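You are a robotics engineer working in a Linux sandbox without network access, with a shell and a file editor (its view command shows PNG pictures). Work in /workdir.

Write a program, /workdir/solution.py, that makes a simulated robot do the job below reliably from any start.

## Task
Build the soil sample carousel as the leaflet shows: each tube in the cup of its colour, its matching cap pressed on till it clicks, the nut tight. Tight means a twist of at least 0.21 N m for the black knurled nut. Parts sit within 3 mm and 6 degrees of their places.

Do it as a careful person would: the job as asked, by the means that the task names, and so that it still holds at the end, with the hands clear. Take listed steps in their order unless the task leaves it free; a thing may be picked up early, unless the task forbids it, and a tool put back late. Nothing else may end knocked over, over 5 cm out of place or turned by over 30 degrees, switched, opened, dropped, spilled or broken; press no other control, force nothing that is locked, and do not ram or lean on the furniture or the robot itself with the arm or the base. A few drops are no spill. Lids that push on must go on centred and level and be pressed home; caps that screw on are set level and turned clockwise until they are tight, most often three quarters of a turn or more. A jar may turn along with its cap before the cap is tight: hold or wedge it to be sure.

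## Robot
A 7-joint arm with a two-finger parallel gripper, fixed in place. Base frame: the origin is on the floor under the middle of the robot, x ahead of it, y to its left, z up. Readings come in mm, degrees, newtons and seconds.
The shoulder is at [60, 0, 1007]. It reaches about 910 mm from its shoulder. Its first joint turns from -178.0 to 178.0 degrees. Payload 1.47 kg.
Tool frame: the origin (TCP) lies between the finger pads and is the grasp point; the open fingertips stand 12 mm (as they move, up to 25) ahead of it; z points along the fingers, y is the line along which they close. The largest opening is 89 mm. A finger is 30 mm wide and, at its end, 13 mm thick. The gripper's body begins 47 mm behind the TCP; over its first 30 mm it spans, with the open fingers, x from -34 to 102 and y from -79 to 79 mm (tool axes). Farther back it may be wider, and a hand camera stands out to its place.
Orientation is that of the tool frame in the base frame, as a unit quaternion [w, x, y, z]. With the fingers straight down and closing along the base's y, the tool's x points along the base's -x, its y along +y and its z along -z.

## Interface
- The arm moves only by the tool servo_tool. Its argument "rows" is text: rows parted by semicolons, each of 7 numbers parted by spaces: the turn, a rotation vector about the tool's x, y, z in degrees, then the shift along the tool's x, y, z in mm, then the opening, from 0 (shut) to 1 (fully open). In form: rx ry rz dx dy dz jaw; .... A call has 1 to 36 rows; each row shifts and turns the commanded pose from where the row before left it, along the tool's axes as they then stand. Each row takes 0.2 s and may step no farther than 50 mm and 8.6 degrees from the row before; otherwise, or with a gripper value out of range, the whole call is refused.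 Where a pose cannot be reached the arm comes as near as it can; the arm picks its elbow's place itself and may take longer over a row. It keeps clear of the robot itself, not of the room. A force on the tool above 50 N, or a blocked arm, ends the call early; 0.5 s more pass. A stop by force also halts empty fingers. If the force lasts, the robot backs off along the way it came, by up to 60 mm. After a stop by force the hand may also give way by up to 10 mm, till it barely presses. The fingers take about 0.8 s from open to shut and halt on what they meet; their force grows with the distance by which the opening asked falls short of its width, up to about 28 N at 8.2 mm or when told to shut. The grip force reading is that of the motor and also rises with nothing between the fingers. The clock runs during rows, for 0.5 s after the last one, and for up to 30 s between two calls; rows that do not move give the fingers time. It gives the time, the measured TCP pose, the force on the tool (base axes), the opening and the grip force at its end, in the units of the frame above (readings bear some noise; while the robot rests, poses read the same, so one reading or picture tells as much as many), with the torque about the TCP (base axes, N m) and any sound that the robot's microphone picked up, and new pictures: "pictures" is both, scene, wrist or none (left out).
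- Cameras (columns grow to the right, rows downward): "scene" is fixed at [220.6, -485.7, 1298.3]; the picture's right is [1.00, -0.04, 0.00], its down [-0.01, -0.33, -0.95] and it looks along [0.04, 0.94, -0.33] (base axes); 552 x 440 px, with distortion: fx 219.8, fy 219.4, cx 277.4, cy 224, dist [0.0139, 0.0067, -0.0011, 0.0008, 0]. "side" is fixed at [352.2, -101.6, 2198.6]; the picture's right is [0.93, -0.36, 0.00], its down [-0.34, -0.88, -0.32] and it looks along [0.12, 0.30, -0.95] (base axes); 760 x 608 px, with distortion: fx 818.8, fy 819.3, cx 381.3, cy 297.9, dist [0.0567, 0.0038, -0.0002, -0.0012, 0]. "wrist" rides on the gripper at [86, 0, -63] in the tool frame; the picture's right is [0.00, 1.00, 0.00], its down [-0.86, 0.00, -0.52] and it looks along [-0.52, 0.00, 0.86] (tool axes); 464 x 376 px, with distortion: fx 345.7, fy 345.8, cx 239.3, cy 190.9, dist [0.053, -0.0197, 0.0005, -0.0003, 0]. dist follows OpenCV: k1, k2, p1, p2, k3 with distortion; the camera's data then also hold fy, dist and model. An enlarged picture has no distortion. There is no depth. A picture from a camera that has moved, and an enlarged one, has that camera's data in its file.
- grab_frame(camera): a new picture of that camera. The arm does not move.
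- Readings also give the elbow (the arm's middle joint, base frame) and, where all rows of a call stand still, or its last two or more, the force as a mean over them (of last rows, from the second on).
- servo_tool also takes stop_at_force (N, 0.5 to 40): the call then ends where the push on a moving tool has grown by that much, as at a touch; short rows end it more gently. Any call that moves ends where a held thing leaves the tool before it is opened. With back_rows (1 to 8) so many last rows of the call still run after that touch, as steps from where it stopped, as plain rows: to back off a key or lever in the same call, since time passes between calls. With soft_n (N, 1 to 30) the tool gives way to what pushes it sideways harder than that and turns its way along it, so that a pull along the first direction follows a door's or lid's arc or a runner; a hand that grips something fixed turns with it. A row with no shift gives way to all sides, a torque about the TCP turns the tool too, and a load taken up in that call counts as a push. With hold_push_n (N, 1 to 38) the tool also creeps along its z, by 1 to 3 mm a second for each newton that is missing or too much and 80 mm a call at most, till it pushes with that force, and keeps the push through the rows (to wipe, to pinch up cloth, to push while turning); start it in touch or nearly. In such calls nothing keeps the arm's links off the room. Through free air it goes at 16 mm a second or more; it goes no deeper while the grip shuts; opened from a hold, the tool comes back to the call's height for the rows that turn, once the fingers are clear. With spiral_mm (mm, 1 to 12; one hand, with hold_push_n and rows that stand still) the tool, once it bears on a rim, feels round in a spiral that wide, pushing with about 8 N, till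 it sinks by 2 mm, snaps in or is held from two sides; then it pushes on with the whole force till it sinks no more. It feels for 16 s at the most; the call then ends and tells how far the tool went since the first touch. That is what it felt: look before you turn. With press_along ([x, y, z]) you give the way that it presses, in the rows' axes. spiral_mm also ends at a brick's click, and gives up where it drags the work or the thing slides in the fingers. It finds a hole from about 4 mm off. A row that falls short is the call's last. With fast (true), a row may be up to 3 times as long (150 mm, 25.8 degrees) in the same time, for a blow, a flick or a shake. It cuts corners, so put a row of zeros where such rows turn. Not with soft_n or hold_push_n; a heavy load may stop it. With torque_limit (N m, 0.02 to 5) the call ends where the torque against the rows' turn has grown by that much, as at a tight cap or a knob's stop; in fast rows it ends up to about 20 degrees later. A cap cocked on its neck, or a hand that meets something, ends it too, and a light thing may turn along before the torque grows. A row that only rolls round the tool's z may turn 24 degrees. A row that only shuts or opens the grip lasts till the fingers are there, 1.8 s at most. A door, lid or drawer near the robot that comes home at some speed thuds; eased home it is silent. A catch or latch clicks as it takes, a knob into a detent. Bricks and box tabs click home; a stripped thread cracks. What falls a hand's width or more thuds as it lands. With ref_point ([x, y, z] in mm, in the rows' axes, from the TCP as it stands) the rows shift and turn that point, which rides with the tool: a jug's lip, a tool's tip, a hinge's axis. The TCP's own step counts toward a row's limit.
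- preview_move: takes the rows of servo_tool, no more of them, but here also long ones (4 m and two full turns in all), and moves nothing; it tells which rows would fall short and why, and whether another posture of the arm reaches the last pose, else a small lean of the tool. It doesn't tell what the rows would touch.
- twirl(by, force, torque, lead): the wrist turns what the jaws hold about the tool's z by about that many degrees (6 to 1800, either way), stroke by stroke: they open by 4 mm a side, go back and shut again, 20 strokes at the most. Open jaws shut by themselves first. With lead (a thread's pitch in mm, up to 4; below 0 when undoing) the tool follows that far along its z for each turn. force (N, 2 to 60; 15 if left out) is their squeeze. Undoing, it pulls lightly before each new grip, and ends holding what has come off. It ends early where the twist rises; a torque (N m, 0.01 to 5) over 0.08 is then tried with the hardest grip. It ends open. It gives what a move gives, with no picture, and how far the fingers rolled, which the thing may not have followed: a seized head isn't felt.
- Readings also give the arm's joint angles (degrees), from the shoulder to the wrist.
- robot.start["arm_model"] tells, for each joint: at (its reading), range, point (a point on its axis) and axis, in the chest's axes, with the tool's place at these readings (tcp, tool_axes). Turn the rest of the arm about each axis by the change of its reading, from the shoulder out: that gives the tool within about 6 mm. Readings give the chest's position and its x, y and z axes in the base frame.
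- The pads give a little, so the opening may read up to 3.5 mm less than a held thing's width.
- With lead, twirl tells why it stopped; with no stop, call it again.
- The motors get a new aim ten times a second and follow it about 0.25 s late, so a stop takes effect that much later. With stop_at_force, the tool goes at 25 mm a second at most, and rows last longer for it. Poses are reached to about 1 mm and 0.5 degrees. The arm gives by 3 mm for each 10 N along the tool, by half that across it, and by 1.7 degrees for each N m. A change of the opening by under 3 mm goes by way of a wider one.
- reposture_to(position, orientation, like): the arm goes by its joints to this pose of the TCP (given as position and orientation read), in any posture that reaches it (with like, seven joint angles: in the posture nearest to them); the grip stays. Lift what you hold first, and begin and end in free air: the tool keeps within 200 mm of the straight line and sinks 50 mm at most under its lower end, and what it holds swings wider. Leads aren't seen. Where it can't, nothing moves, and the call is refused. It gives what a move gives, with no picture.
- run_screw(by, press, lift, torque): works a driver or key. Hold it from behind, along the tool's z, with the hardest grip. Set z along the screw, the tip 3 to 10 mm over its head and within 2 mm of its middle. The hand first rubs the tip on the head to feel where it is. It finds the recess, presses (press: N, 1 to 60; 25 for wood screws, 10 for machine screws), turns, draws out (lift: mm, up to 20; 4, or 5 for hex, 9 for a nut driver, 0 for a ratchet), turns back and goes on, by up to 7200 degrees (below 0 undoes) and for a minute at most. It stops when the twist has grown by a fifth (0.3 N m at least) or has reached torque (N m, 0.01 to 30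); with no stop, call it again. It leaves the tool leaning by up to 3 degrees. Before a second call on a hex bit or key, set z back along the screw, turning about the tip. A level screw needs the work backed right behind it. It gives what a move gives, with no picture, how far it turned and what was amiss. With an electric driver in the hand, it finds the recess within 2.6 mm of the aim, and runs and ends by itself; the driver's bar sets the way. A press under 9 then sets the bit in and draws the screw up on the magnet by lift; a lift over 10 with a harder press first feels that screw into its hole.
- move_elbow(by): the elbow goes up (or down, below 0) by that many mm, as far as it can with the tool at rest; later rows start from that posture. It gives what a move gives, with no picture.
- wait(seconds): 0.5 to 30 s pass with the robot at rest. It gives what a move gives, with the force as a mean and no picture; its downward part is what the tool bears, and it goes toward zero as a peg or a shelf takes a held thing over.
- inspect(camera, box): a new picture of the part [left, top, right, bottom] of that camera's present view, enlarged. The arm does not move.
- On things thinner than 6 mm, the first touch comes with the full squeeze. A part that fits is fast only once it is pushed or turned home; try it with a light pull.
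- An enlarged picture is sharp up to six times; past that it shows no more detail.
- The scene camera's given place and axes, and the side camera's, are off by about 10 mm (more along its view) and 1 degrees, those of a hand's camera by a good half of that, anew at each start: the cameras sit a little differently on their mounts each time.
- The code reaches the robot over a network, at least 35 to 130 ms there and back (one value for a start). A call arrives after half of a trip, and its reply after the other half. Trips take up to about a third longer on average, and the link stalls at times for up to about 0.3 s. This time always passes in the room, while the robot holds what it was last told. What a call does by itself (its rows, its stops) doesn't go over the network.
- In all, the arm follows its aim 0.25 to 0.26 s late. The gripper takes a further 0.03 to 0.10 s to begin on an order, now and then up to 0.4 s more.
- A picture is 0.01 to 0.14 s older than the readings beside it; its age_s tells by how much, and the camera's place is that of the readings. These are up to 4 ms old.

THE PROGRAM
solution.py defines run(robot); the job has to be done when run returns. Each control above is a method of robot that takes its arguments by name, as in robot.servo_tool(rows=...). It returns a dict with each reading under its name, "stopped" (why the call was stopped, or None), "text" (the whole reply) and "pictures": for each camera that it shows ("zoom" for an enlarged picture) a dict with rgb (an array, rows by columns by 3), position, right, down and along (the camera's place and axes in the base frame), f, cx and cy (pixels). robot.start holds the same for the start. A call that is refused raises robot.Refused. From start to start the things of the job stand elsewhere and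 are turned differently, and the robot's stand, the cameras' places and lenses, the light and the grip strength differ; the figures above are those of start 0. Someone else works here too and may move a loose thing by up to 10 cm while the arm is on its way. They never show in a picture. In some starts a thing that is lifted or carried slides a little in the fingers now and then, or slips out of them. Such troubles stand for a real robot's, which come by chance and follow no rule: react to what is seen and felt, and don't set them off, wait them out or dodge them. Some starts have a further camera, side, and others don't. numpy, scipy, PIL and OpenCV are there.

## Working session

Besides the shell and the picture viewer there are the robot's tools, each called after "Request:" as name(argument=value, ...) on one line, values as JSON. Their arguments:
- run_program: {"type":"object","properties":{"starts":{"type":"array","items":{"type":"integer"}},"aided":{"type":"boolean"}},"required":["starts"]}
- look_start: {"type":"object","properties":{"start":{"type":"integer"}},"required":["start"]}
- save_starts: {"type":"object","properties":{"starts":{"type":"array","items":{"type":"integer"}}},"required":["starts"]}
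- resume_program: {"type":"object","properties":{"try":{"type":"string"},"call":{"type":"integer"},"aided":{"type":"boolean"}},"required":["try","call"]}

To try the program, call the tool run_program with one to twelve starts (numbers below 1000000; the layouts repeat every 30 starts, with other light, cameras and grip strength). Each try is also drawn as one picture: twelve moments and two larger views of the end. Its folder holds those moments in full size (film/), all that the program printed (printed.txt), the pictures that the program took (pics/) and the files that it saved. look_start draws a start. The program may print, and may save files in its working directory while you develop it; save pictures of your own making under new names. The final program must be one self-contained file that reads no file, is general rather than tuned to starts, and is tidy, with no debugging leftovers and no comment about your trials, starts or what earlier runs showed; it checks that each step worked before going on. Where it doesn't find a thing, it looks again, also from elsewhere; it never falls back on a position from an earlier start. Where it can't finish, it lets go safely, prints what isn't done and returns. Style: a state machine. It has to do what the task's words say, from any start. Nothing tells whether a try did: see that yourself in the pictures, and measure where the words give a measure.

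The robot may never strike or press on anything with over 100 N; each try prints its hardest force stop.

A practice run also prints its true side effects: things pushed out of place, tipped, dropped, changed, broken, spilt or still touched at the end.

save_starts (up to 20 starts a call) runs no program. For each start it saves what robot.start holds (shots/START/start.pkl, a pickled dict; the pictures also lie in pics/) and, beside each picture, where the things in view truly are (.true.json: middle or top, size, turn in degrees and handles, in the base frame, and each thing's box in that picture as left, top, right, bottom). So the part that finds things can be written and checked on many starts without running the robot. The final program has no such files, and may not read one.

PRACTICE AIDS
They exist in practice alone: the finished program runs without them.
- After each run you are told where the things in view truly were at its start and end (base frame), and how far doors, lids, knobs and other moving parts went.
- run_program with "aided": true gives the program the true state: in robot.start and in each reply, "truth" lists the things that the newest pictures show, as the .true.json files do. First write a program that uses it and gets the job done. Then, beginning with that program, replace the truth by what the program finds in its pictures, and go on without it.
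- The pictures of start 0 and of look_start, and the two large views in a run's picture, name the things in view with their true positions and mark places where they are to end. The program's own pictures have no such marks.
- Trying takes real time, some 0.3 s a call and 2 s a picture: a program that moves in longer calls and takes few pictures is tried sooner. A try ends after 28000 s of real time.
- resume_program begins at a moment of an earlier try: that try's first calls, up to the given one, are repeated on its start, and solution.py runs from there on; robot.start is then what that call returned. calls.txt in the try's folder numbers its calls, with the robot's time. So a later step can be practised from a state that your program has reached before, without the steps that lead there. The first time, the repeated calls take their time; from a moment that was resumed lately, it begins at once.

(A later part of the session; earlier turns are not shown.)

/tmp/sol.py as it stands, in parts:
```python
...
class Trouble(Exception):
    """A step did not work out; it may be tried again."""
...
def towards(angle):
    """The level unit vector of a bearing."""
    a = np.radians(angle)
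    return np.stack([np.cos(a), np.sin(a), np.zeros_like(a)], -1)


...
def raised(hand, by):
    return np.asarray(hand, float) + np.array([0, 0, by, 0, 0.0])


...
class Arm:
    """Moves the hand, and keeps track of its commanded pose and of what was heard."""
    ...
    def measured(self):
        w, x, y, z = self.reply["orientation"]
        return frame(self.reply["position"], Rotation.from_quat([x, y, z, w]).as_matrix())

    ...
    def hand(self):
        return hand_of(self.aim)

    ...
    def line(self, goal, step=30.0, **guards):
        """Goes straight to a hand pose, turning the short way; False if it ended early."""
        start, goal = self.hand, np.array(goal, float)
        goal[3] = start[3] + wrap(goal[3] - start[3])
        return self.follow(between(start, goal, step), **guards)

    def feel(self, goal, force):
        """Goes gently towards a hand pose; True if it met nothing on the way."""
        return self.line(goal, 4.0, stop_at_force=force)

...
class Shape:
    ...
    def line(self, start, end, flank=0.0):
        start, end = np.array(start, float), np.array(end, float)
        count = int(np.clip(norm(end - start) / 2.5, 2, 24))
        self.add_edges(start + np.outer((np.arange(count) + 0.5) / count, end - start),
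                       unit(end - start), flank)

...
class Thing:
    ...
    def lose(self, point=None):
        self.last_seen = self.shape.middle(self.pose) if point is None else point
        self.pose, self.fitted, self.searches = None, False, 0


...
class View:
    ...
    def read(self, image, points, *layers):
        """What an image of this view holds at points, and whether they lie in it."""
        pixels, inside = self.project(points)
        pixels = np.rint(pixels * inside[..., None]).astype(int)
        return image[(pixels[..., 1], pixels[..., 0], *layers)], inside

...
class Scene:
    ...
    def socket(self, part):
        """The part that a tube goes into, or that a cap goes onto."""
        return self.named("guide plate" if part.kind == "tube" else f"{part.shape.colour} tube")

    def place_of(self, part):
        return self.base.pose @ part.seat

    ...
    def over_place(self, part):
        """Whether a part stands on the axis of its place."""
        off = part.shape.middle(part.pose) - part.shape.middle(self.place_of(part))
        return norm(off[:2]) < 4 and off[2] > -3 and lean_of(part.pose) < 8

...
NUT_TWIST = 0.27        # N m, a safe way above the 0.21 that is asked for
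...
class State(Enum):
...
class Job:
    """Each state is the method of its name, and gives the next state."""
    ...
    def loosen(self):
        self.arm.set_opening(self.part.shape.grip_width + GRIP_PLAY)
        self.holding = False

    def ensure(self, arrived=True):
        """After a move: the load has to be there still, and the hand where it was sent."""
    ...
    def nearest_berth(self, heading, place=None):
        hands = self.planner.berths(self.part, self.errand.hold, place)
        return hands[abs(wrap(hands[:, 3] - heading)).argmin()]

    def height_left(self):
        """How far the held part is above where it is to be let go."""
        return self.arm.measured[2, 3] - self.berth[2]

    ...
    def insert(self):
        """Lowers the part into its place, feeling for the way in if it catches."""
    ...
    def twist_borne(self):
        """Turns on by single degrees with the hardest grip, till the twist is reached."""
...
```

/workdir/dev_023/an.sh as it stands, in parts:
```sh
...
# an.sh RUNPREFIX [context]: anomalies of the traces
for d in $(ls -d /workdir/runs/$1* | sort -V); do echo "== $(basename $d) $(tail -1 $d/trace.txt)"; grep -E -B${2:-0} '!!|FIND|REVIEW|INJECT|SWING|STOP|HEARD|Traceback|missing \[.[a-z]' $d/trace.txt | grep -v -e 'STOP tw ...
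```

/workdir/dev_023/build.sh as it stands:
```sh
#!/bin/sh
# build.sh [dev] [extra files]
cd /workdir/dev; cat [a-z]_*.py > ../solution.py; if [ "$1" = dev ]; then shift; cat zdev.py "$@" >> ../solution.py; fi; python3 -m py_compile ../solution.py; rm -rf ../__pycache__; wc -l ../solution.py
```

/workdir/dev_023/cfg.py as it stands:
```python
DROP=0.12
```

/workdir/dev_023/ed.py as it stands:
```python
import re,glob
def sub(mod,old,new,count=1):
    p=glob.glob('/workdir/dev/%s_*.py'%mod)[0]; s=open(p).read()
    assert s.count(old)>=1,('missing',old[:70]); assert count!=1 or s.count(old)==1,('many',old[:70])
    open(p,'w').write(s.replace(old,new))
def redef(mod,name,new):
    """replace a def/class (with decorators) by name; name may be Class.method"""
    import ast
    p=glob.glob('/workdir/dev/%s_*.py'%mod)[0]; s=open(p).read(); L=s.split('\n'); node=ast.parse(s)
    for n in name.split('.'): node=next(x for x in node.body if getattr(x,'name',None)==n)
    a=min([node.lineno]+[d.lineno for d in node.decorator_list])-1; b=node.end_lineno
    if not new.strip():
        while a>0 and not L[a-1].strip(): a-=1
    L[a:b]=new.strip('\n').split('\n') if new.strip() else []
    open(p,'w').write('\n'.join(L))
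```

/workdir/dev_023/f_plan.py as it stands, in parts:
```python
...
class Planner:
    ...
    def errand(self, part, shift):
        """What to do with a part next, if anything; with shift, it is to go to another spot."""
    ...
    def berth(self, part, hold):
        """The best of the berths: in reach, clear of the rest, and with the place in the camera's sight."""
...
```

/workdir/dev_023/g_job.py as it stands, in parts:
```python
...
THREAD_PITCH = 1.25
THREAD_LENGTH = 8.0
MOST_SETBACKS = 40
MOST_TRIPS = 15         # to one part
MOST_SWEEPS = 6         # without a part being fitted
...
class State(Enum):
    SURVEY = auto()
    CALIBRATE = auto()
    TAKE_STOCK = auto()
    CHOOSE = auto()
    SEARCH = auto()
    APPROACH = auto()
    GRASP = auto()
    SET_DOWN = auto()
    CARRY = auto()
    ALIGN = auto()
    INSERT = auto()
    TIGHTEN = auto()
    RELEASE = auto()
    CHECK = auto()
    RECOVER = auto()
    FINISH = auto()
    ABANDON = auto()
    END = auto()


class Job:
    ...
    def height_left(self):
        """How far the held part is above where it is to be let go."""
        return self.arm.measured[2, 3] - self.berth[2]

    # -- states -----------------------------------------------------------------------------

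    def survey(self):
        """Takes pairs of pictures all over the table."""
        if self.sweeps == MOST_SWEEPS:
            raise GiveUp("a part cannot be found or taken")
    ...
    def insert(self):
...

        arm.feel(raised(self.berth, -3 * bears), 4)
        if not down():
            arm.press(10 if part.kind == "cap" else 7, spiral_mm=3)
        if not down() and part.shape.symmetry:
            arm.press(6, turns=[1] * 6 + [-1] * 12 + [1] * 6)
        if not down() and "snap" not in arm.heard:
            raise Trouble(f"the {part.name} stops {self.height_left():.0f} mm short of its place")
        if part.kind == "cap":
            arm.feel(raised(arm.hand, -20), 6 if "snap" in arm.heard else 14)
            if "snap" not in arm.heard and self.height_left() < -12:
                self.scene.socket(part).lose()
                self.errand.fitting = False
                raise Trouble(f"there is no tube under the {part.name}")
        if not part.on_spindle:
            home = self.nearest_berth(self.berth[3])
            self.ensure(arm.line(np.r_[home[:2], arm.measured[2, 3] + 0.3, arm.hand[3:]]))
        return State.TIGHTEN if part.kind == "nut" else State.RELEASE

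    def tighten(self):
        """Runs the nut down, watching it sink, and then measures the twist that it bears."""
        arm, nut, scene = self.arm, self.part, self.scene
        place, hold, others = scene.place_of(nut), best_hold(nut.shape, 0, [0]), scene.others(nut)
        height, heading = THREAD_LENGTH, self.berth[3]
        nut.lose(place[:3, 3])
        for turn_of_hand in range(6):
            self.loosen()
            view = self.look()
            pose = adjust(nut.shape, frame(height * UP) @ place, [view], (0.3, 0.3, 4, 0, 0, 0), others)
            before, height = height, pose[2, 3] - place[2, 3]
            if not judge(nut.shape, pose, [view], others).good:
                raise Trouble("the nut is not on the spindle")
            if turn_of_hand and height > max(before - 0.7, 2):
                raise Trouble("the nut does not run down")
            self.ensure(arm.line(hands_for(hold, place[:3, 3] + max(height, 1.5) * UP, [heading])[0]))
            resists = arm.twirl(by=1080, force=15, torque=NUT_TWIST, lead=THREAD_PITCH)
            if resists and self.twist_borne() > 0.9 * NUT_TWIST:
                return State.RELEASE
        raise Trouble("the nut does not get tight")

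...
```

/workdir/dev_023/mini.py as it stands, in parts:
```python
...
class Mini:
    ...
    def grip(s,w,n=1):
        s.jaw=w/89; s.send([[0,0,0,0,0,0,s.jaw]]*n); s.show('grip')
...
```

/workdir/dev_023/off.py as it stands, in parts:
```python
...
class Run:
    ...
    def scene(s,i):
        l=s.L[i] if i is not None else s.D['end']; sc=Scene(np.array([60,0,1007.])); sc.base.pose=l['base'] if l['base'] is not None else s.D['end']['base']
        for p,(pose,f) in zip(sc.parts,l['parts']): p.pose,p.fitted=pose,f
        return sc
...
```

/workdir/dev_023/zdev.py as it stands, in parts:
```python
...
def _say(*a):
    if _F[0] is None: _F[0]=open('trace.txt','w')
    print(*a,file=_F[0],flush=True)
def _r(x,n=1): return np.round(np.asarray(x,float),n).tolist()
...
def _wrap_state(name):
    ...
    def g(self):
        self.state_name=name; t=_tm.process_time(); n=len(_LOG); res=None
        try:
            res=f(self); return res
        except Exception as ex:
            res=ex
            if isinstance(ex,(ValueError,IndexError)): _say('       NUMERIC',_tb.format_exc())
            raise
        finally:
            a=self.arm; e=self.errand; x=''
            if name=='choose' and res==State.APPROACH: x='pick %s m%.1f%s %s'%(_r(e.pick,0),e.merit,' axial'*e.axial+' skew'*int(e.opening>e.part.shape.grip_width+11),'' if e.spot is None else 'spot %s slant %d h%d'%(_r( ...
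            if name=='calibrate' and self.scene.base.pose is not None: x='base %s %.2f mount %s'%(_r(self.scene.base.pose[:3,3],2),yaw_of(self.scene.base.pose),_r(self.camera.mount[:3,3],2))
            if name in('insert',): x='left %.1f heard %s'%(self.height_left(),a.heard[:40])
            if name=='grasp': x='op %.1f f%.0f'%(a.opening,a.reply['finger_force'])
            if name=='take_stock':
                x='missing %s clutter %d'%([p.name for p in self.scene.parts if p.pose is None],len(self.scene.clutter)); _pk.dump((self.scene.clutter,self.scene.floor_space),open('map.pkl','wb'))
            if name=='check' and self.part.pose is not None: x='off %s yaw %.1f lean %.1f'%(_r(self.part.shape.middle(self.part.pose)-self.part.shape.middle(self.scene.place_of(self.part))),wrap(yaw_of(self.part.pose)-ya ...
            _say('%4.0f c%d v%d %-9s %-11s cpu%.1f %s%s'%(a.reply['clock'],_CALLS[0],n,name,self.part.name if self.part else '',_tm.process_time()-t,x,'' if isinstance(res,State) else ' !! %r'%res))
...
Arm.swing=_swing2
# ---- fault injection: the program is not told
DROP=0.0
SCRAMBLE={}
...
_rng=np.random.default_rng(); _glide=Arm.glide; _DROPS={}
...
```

```bash
cd /workdir; grep -B7 -A6 -E ' insert .* cap .*short of' runs/02[0-3]_*/trace.txt | sed -e 's/  */ /g' -e 's/runs\///' -e 's/\/trace.txt//' | cut -c1-190 | head -90; echo; grep -h -A1 -B4 'PRESS at left .* 10 ' runs/02[1-3]_*/trace.txt | grep -E 'hold ok|fitted|PRESS|insert' | sed -e 's/  */ /g' | cut -c1-130 | head -70
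```

```text
021_start129- 684 c462 v74 approach blue cap cpu0.2 
021_start129- 693 c466 v75 grasp blue cap cpu0.0 op 31.8 f28
021_start129- 705 c474 v75 carry blue cap cpu1.6 
021_start129- hold ok=True e0.98 c0.92 d[0.65, -0.0, 0.13] rot[-0.0, 0.3, -0.0] err [0.7, -0.0, -0.3] tilt 0
021_start129- fitted blue tube e0.89 c0.66 n133 off [0.7, 0.2, 0.0]
021_start129- 708 c477 v75 align blue cap cpu0.1 
021_start129- PRESS at left 7.5 10 ['spiral_mm'] went [-1.1, 1.7, -1.9]: 
021_start129: 727 c479 v76 insert blue cap cpu0.0 left 5.6 heard !! Trouble('the blue cap stops 6 mm short of its place')
021_start129- 728 c480 v76 recover blue cap cpu0.0 
021_start129- 732 c484 v76 carry blue cap cpu0.2 
021_start129- hold ok=True e0.98 c0.98 d[-0.42, 0.02, -0.11] rot[-0.0, -0.1, -0.1] err [-0.2, -0.5, -1.4] tilt 3
021_start129- fitted blue tube e0.91 c0.72 n136 off [0.5, 0.3, 0.0]
021_start129- 735 c487 v76 align blue cap cpu0.4 
021_start129- 738 c490 v77 insert blue cap cpu0.0 left -1.2 heard snap
--
022_start139- 936 c621 v94 approach purple cap cpu0.2 
022_start139- 945 c625 v95 grasp purple cap cpu0.0 op 31.0 f28
022_start139- 954 c629 v95 carry purple cap cpu2.6 
022_start139- hold ok=True e1.00 c0.92 d[0.08, -0.04, -0.79] rot[-0.0, 3.0, 0.1] err [-1.2, -0.2, 0.3] tilt 0
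022_start139- fitted purple tube e0.87 c0.70 n133 off [-0.7, -0.4, -0.0]
022_start139- 958 c632 v95 align purple cap cpu0.9 
022_start139- PRESS at left 9.2 10 ['spiral_mm'] went [1.1, 2.2, -1.5]: 
022_start139: 976 c634 v96 insert purple cap cpu0.0 left 7.7 heard !! Trouble('the purple cap stops 8 mm short of its place')
022_start139- 978 c635 v96 recover purple cap cpu0.0 
022_start139- 982 c638 v96 carry purple cap cpu0.5 
022_start139- hold ok=True e0.91 c0.98 d[-0.16, -0.0, 0.07] rot[0.0, 0.2, 0.0] err [-1.1, -0.3, 1.0] tilt 1
022_start139- fitted purple tube e0.90 c0.71 n138 off [1.2, 0.8, 0.0]
022_start139- 984 c641 v96 align purple cap cpu0.3 
022_start139- 988 c644 v97 insert purple cap cpu0.0 left 0.5 heard snap

 hold ok=True e1.00 c0.92 d[0.07, 0.09, -4.82] rot[0.0, 1.2, 0.2] err [0.3, -0.2, -0.4] tilt 0
 fitted purple tube e0.94 c0.76 n137 off [-0.3, 0.2, -0.0]
 PRESS at left 8.0 10 ['spiral_mm'] went [-1.0, 4.7, -8.2]: stopped in row 3: it sank and bears again, or is held from two sides; 
1086 c712 v101 insert purple cap cpu0.0 left 0.0 heard snap
 hold ok=True e1.00 c0.98 d[0.0, 0.01, 0.13] rot[0.0, 0.3, -0.0] err [0.0, -0.1, -0.5] tilt 0
 fitted yellow tube e0.97 c0.80 n135 off [-0.3, 0.2, -0.0]
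 PRESS at left 6.7 10 ['spiral_mm'] went [0.2, -1.0, -9.8]: 
 617 c398 v70 insert yellow cap cpu0.0 left -3.1 heard snap
 hold ok=True e1.00 c0.92 d[-0.23, 0.01, 0.05] rot[0.0, 0.3, -0.0] err [-0.7, -0.4, -0.2] tilt 0
 fitted green tube e0.94 c0.97 n138 off [-0.8, 1.3, 0.0]
 PRESS at left 6.8 10 ['spiral_mm'] went [0.7, 0.7, -7.3]: stopped in row 3: it sank and bears again, or is held from two sides; 
 794 c514 v83 insert green cap cpu0.0 left -0.7 heard snap
 hold ok=True e1.00 c0.98 d[-0.34, 0.01, 0.05] rot[-0.0, 0.2, -0.0] err [-0.3, 0.0, -0.7] tilt 0
 fitted blue tube e0.90 c0.91 n126 off [-0.4, -0.1, 0.0]
 PRESS at left 7.6 10 ['spiral_mm'] went [1.3, -0.4, -8.9]: stopped in row 3: it sank and bears again, or is held from two sides; 
 847 c551 v82 insert blue cap cpu0.0 left -1.4 heard snap
 hold ok=True e0.98 c0.98 d[-0.18, 0.01, -0.07] rot[0.0, -0.0, -0.0] err [-0.2, 0.5, -0.9] tilt 0
 fitted yellow tube e0.94 c0.73 n132 off [-0.6, -0.2, -0.0]
 PRESS at left 7.4 10 ['spiral_mm'] went [-0.9, 1.2, -8.7]: stopped in row 3: it sank and bears again, or is held from two sides; 
 748 c464 v74 insert yellow cap cpu0.0 left -0.8 heard snap
 hold ok=True e0.98 c0.92 d[0.65, -0.0, 0.13] rot[-0.0, 0.3, -0.0] err [0.7, -0.0, -0.3] tilt 0
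 fitted blue tube e0.89 c0.66 n133 off [0.7, 0.2, 0.0]
 PRESS at left 7.5 10 ['spiral_mm'] went [-1.1, 1.7, -1.9]: 
 727 c479 v76 insert blue cap cpu0.0 left 5.6 heard !! Trouble('the blue cap stops 6 mm short of its place')
 hold ok=True e1.00 c0.92 d[-0.65, -0.01, -0.01] rot[0.0, 0.2, 0.0] err [-0.0, -0.2, 0.1] tilt 0
 fitted purple tube e0.98 c0.98 n135 off [-0.7, 0.4, -0.0]
 PRESS at left 7.1 10 ['spiral_mm'] went [1.1, 0.9, -7.7]: stopped in row 3: it sank and bears again, or is held from two sides; 
 672 c454 v75 insert purple cap cpu0.0 left -0.5 heard snap
 hold ok=True e1.00 c0.98 d[-0.36, -0.01, 0.02] rot[-0.0, 0.2, 0.0] err [-0.2, -0.4, -0.1] tilt 0
 fitted yellow tube e0.94 c0.78 n126 off [-0.4, 0.6, -0.0]
 PRESS at left 7.1 10 ['spiral_mm'] went [1.0, 0.9, -6.6]: stopped in row 3: it sank and bears again, or is held from two sides; 
 705 c465 v76 insert yellow cap cpu0.0 left -1.9 heard snap
 hold ok=True e1.00 c0.98 d[-0.8, -0.01, -0.05] rot[-0.0, 0.2, 0.0] err [0.2, -0.1, 0.5] tilt 0
 fitted green tube e0.90 c0.87 n134 off [0.1, 1.1, -0.0]
 PRESS at left 7.3 10 ['spiral_mm'] went [1.7, 1.2, -7.8]: stopped in row 3: it sank and bears again, or is held from two sides; 
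 747 c492 v79 insert green cap cpu0.0 left 0.1 heard snap
 hold ok=True e1.00 c0.92 d[-0.04, 0.01, 0.09] rot[-0.0, 0.3, -0.0] err [-0.0, -0.0, -0.9] tilt 0
 fitted green tube e0.64 c0.60 n135 off [-0.8, -0.9, -0.0]
 PRESS at left 7.2 10 ['spiral_mm'] went [1.1, -0.7, -8.0]: stopped in row 3: it sank and bears again, or is held from two sides; 
 906 c578 v86 insert green cap cpu0.0 left -0.6 heard snap
 hold ok=True e1.00 c0.92 d[0.08, -0.04, -0.79] rot[-0.0, 3.0, 0.1] err [-1.2, -0.2, 0.3] tilt 0
 fitted purple tube e0.87 c0.70 n133 off [-0.7, -0.4, -0.0]
 PRESS at left 9.2 10 ['spiral_mm'] went [1.1, 2.2, -1.5]: 
 976 c634 v96 insert purple cap cpu0.0 left 7.7 heard !! Trouble('the purple cap stops 8 mm short of its place')
 hold ok=True e1.00 c0.98 d[-0.16, 0.0, 0.01] rot[-0.0, 0.2, 0.0] err [-0.7, 0.3, -0.3] tilt 0
 fitted green tube e0.93 c0.87 n138 off [0.0, -0.4, -0.0]
 PRESS at left 7.1 10 ['spiral_mm'] went [-0.4, 0.9, -8.5]: stopped in row 3: it sank and bears again, or is held from two sides; 
 909 c592 v85 insert green cap cpu0.0 left -1.4 heard snap
 hold ok=True e1.00 c0.92 d[-0.32, 0.01, -0.02] rot[0.0, 0.2, -0.0] err [0.6, 0.0, -0.7] tilt 0
 fitted purple tube e0.93 c0.77 n134 off [-0.1, -0.5, -0.0]
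 PRESS at left 7.1 10 ['spiral_mm'] went [0.3, 1.0, -7.6]: stopped in row 3: it sank and bears again, or is held from two sides; 
 888 c569 v85 insert purple cap cpu0.0 left -0.2 heard snap
 hold ok=True e1.00 c0.92 d[-0.21, 0.0, -4.58] rot[-0.0, 0.1, -0.0] err [0.5, 0.2, -0.8] tilt 0
 fitted purple tube e0.91 c0.69 n135 off [0.2, 0.3, 0.0]
 PRESS at left 7.5 10 ['spiral_mm'] went [-1.1, 1.8, -8.5]: stopped in row 3: it sank and bears again, or is held from two sides; 
 934 c600 v92 insert purple cap cpu0.0 left -0.9 heard snap
 hold ok=True e1.00 c0.98 d[0.33, -0.0, -0.04] rot[-0.0, -0.1, -0.0] err [0.1, -0.4, -0.8] tilt 0
 fitted yellow tube e0.91 c0.71 n135 off [1.7, 0.0, -0.0]
 PRESS at left 5.5 10 ['spiral_mm'] went [1.4, 1.9, -6.5]: 
 730 c454 v74 insert yellow cap cpu0.0 left -0.5 heard snap
 hold ok=True e0.98 c0.98 d[-0.46, -0.0, 0.06] rot[-0.0, 0.3, 0.0] err [0.1, 0.5, -1.0] tilt 0
 fitted red tube e0.84 c0.95 n126 off [-0.7, 0.3, -0.0]
 PRESS at left 6.7 10 ['spiral_mm'] went [-2.7, -0.9, -8.1]: 
 914 c564 v86 insert red cap cpu0.0 left -0.5 heard snap
 hold ok=True e0.98 c0.98 d[-0.99, 0.01, 1.82] rot[0.0, -0.1, -0.0] err [0.5, 1.2, -1.9] tilt 0
 fitted blue tube e0.84 c0.87 n128 off [-0.3, -0.2, -0.0]
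 PRESS at left 4.2 10 ['spiral_mm'] went [0.8, 0.7, -6.7]: stopped in row 3: it sank and bears again, or is held from two sides; 
 984 c650 v112 insert blue cap cpu0.0 left -2.5 heard snap
```

```bash
cd /workdir; export OMP_NUM_THREADS=1 OPENBLAS_NUM_THREADS=1; cp -r dev dev_024; cat > /tmp/e1.py <<'EOF'
import sys; sys.path.insert(0,'/workdir/dev')
from ed import *
sub('g','''THREAD_LENGTH = 8.0
''','''THREAD_LENGTH = 8.0
CAP_PRESSES = (14, 14, 18)
''')
sub('g','''    INSERT = auto()
''','''    INSERT = auto()
    CLICK = auto()
''')
sub('g','''        return self.arm.measured[2, 3] - self.berth[2]
''','''        return self.arm.measured[2, 3] - self.berth[2]

    def straighten(self):
        """Takes the play out of a tube: brings what is held of it over the middle of its cup."""
        home = self.nearest_berth(self.berth[3])
        self.ensure(self.arm.line(np.r_[home[:2], self.arm.measured[2, 3] + 0.3, self.arm.hand[3:]]))
''')
sub('g','''        if part.kind == "cap":
            arm.feel(raised(arm.hand, -20), 6 if "snap" in arm.heard else 14)
            if "snap" not in arm.heard and self.height_left() < -12:
                self.scene.socket(part).lose()
                self.errand.fitting = False
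                raise Trouble(f"there is no tube under the {part.name}")
        if not part.on_spindle:
            home = self.nearest_berth(self.berth[3])
            self.ensure(arm.line(np.r_[home[:2], arm.measured[2, 3] + 0.3, arm.hand[3:]]))
        return State.TIGHTEN if part.kind == "nut" else State.RELEASE
''','''        if part.kind == "tube":
            self.straighten()
        return {"cap": State.CLICK, "nut": State.TIGHTEN}.get(part.kind, State.RELEASE)

    def click(self):
        """Presses the cap home till it clicks; one that stays silent is let go for a new grip."""
        arm, cap = self.arm, self.part
        for force in CAP_PRESSES:
            before = self.height_left()
            arm.feel(raised(arm.hand, -20), 6 if "snap" in arm.heard else force)
            if "snap" not in arm.heard and self.height_left() < before - 15:
                self.scene.socket(cap).lose()
                self.errand.fitting = False
                raise Trouble(f"there is no tube under the {cap.name}")
            self.straighten()
            if "snap" in arm.heard:
                print(f"the {cap.name} has clicked")
                return State.RELEASE
        if self.scene.over_place(cap):
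            print(f"the {cap.name} was on its tube already, and goes no farther")
            return State.RELEASE
        self.loosen()
        cap.lose(self.scene.place_of(cap)[:3, 3])
        raise Trouble(f"the {cap.name} has not clicked")
''')
sub('g','''            if resists and self.twist_borne() > 0.9 * NUT_TWIST:
                return State.RELEASE
''','''            twist = self.twist_borne() if resists else 0.0
            if twist > 0.9 * NUT_TWIST:
                print(f"the nut bears a twist of {twist:.2f} N m")
                return State.RELEASE
''')
EOF
python3 /tmp/e1.py
python3 - <<'EOF'
p='/workdir/dev/zdev.py'; s=open(p).read()
s=s.replace("if name in('insert',): x=","if name in('insert','click'): x=")
s=s.replace("# ---- fault injection: the program is not told\n","""_feel=Arm.feel
def _feel2(self,goal,force):
    j=_JOB[0]
    if j.state_name!='click': return _feel(self,goal,force)
    p=self.measured[:3,3]; h='snap' in self.heard; r=_feel(self,goal,force)
    if not h: _say('       CLICKPRESS %s went %s left %.1f -> %s'%(force,_r(self.measured[:3,3]-p),j.height_left(),self.heard))
    return r
Arm.feel=_feel2
# ---- fault injection: the program is not told
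CAPOFF=0.0
MUTE=0.0
_align=Job.align
def _align2(self):
    s=_align(self)
    if s is State.INSERT and self.part.kind=='cap' and self.part.failures<2 and _rng.random()<CAPOFF:
        d=towards(_rng.uniform(0,360))*_rng.uniform(1.5,3); self.berth[:3]+=d; _say('       INJECT offset',_r(d))
        self.arm.line(np.r_[self.arm.hand[:3]+d,self.arm.hand[3:]])
    return s
Job.align=_align2
_ins=Job.insert
def _ins2(self):
    s=_ins(self)
    if s is State.CLICK and self.part.failures<1 and 'snap' in self.arm.heard and _rng.random()<MUTE: self.arm.heard=''; _say('       INJECT mute')
    return s
Job.insert=_ins2
""")
open(p,'w').write(s)
EOF
printf 'CAPOFF=0.8\nMUTE=0.12\n' > dev/cfg.py; sh dev/build.sh dev cfg.py; sed -n '/def next_errand/,/^$/p' dev/f_plan.py; cat dev/f_plan.py | sed -n 1,60p
```

```text
2406 ../solution.py
    def next_errand(self):
        """First stands up and clears away what needs it; then takes the parts in their order."""
        first, *later = self.scene.loose
        awkward = sorted((part for part in later if part.pose is not None and not self.handy(part)),
                         key=lambda part: (part.failures, -part.shape.middle(part.pose)[2]))
        options = chain((self.errand(part, shift=True) for part in awkward), map(self.room_for, awkward))
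        return next(filter(None, options), None) or self.errand(first, shift=False) or self.room_for(first)



# ---------------------------------------------------------------------------------------------
# Planning. A hold is the pose of a part in the tool frame.
# ---------------------------------------------------------------------------------------------

HAND_BOXES = np.array([[[-36, -56, -170], [36, 56, -47]],       # body
                       [[-10, -79, -90], [10, 79, -45]],        # knuckles
                       [[-58, -22, -115], [-34, 22, -78]],      # plug
                       [[68, -18, -100], [112, 18, -60]],       # camera
                       [[36, -15, -135], [90, 15, -90]],        # its stalk
                       [[-56, -56, -300], [56, 56, -150]]])     # wrist
PALM = 47.0
HOVER = 90.0
LIFT = 30.0
LANE = 30.0
GRIP_PLAY = 10.0
HEADINGS = np.arange(0.0, 360.0, 10.0)
TILTS = (0, -10, 10, -20, 20, -27, 27, -34, -42, -50, -58, -65)
ROOMY = 9.0


def hands_for(hold, origins, headings, slant=0.0):
    """The hand poses that put a held part's origin at a point, its axis at a slant to the vertical."""
    hands = np.zeros((len(headings), 5))
    hands[:, 3], hands[:, 4] = headings, wrap(np.degrees(np.arctan2(-hold[0, 2], -hold[2, 2])) + slant)
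    hands[:, :3] = origins - tool_axes(hands) @ hold[:3, 3]
    return hands


def best_hold(shape, angle, tilts):
    """The hold, at an angle between part and fingers, whose pads cover most of the grip zone.

    At each of the tilts the pads stay off what the part rests on. None if they cover too little.
    """
    tip, axes = fingertip(shape.grip_width), turn([0, 180.0 + angle, 0])
    axis, depths = axes[:, 2], np.linspace(0, shape.grip_depth, 16)
    zone = shape.height - depths if axis[2] <= 0 else shape.bodies[0, 4] + depths
    ends = np.mgrid[-14:14.1:2, 0:1, tip - 6:tip + 8:0.25].reshape(3, -1).T
    origins = ends - zone[-1] * axis
    lines = origins[:, None] + zone[:, None] * axis
    on_pads = np.minimum(15 - abs(lines[..., 0]), tip - lines[..., 2]).clip(0, 3) / 3
    covered = on_pads.mean(1) * shape.grip_depth
    for tilt in tilts:
        up = tool_axes([0, 0, 0, 0, tilt])[2]
        ground = origins @ up + (shape.hull @ axes.T @ up).min() + shape.flange
        covered[tip * up[2] - 15 * abs(up[0]) < ground + 2.2] = 0
    best = np.argmax(covered + 0.15 * ends[:, 2] - 0.1 * abs(lines[..., 0].mean(1)))
    return frame(origins[best], axes) if covered[best] > 3 else None


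def centred(hold):
    """A hold as it is once the fingers have shut: the part's axis lies midway between them."""
    axis = hold[:3, 2]
    pivot = hold[:3, 3] + axis * dot(axis, 18 * UP - hold[:3, 3])
    righting = Rotation.align_vectors([unit(axis * [1, 0, 1])], [axis])[0].as_matrix()
    return frame(pivot * [1, 0, 1] - righting @ pivot, righting) @ hold


def seen_hold(shape, hold, view):
```

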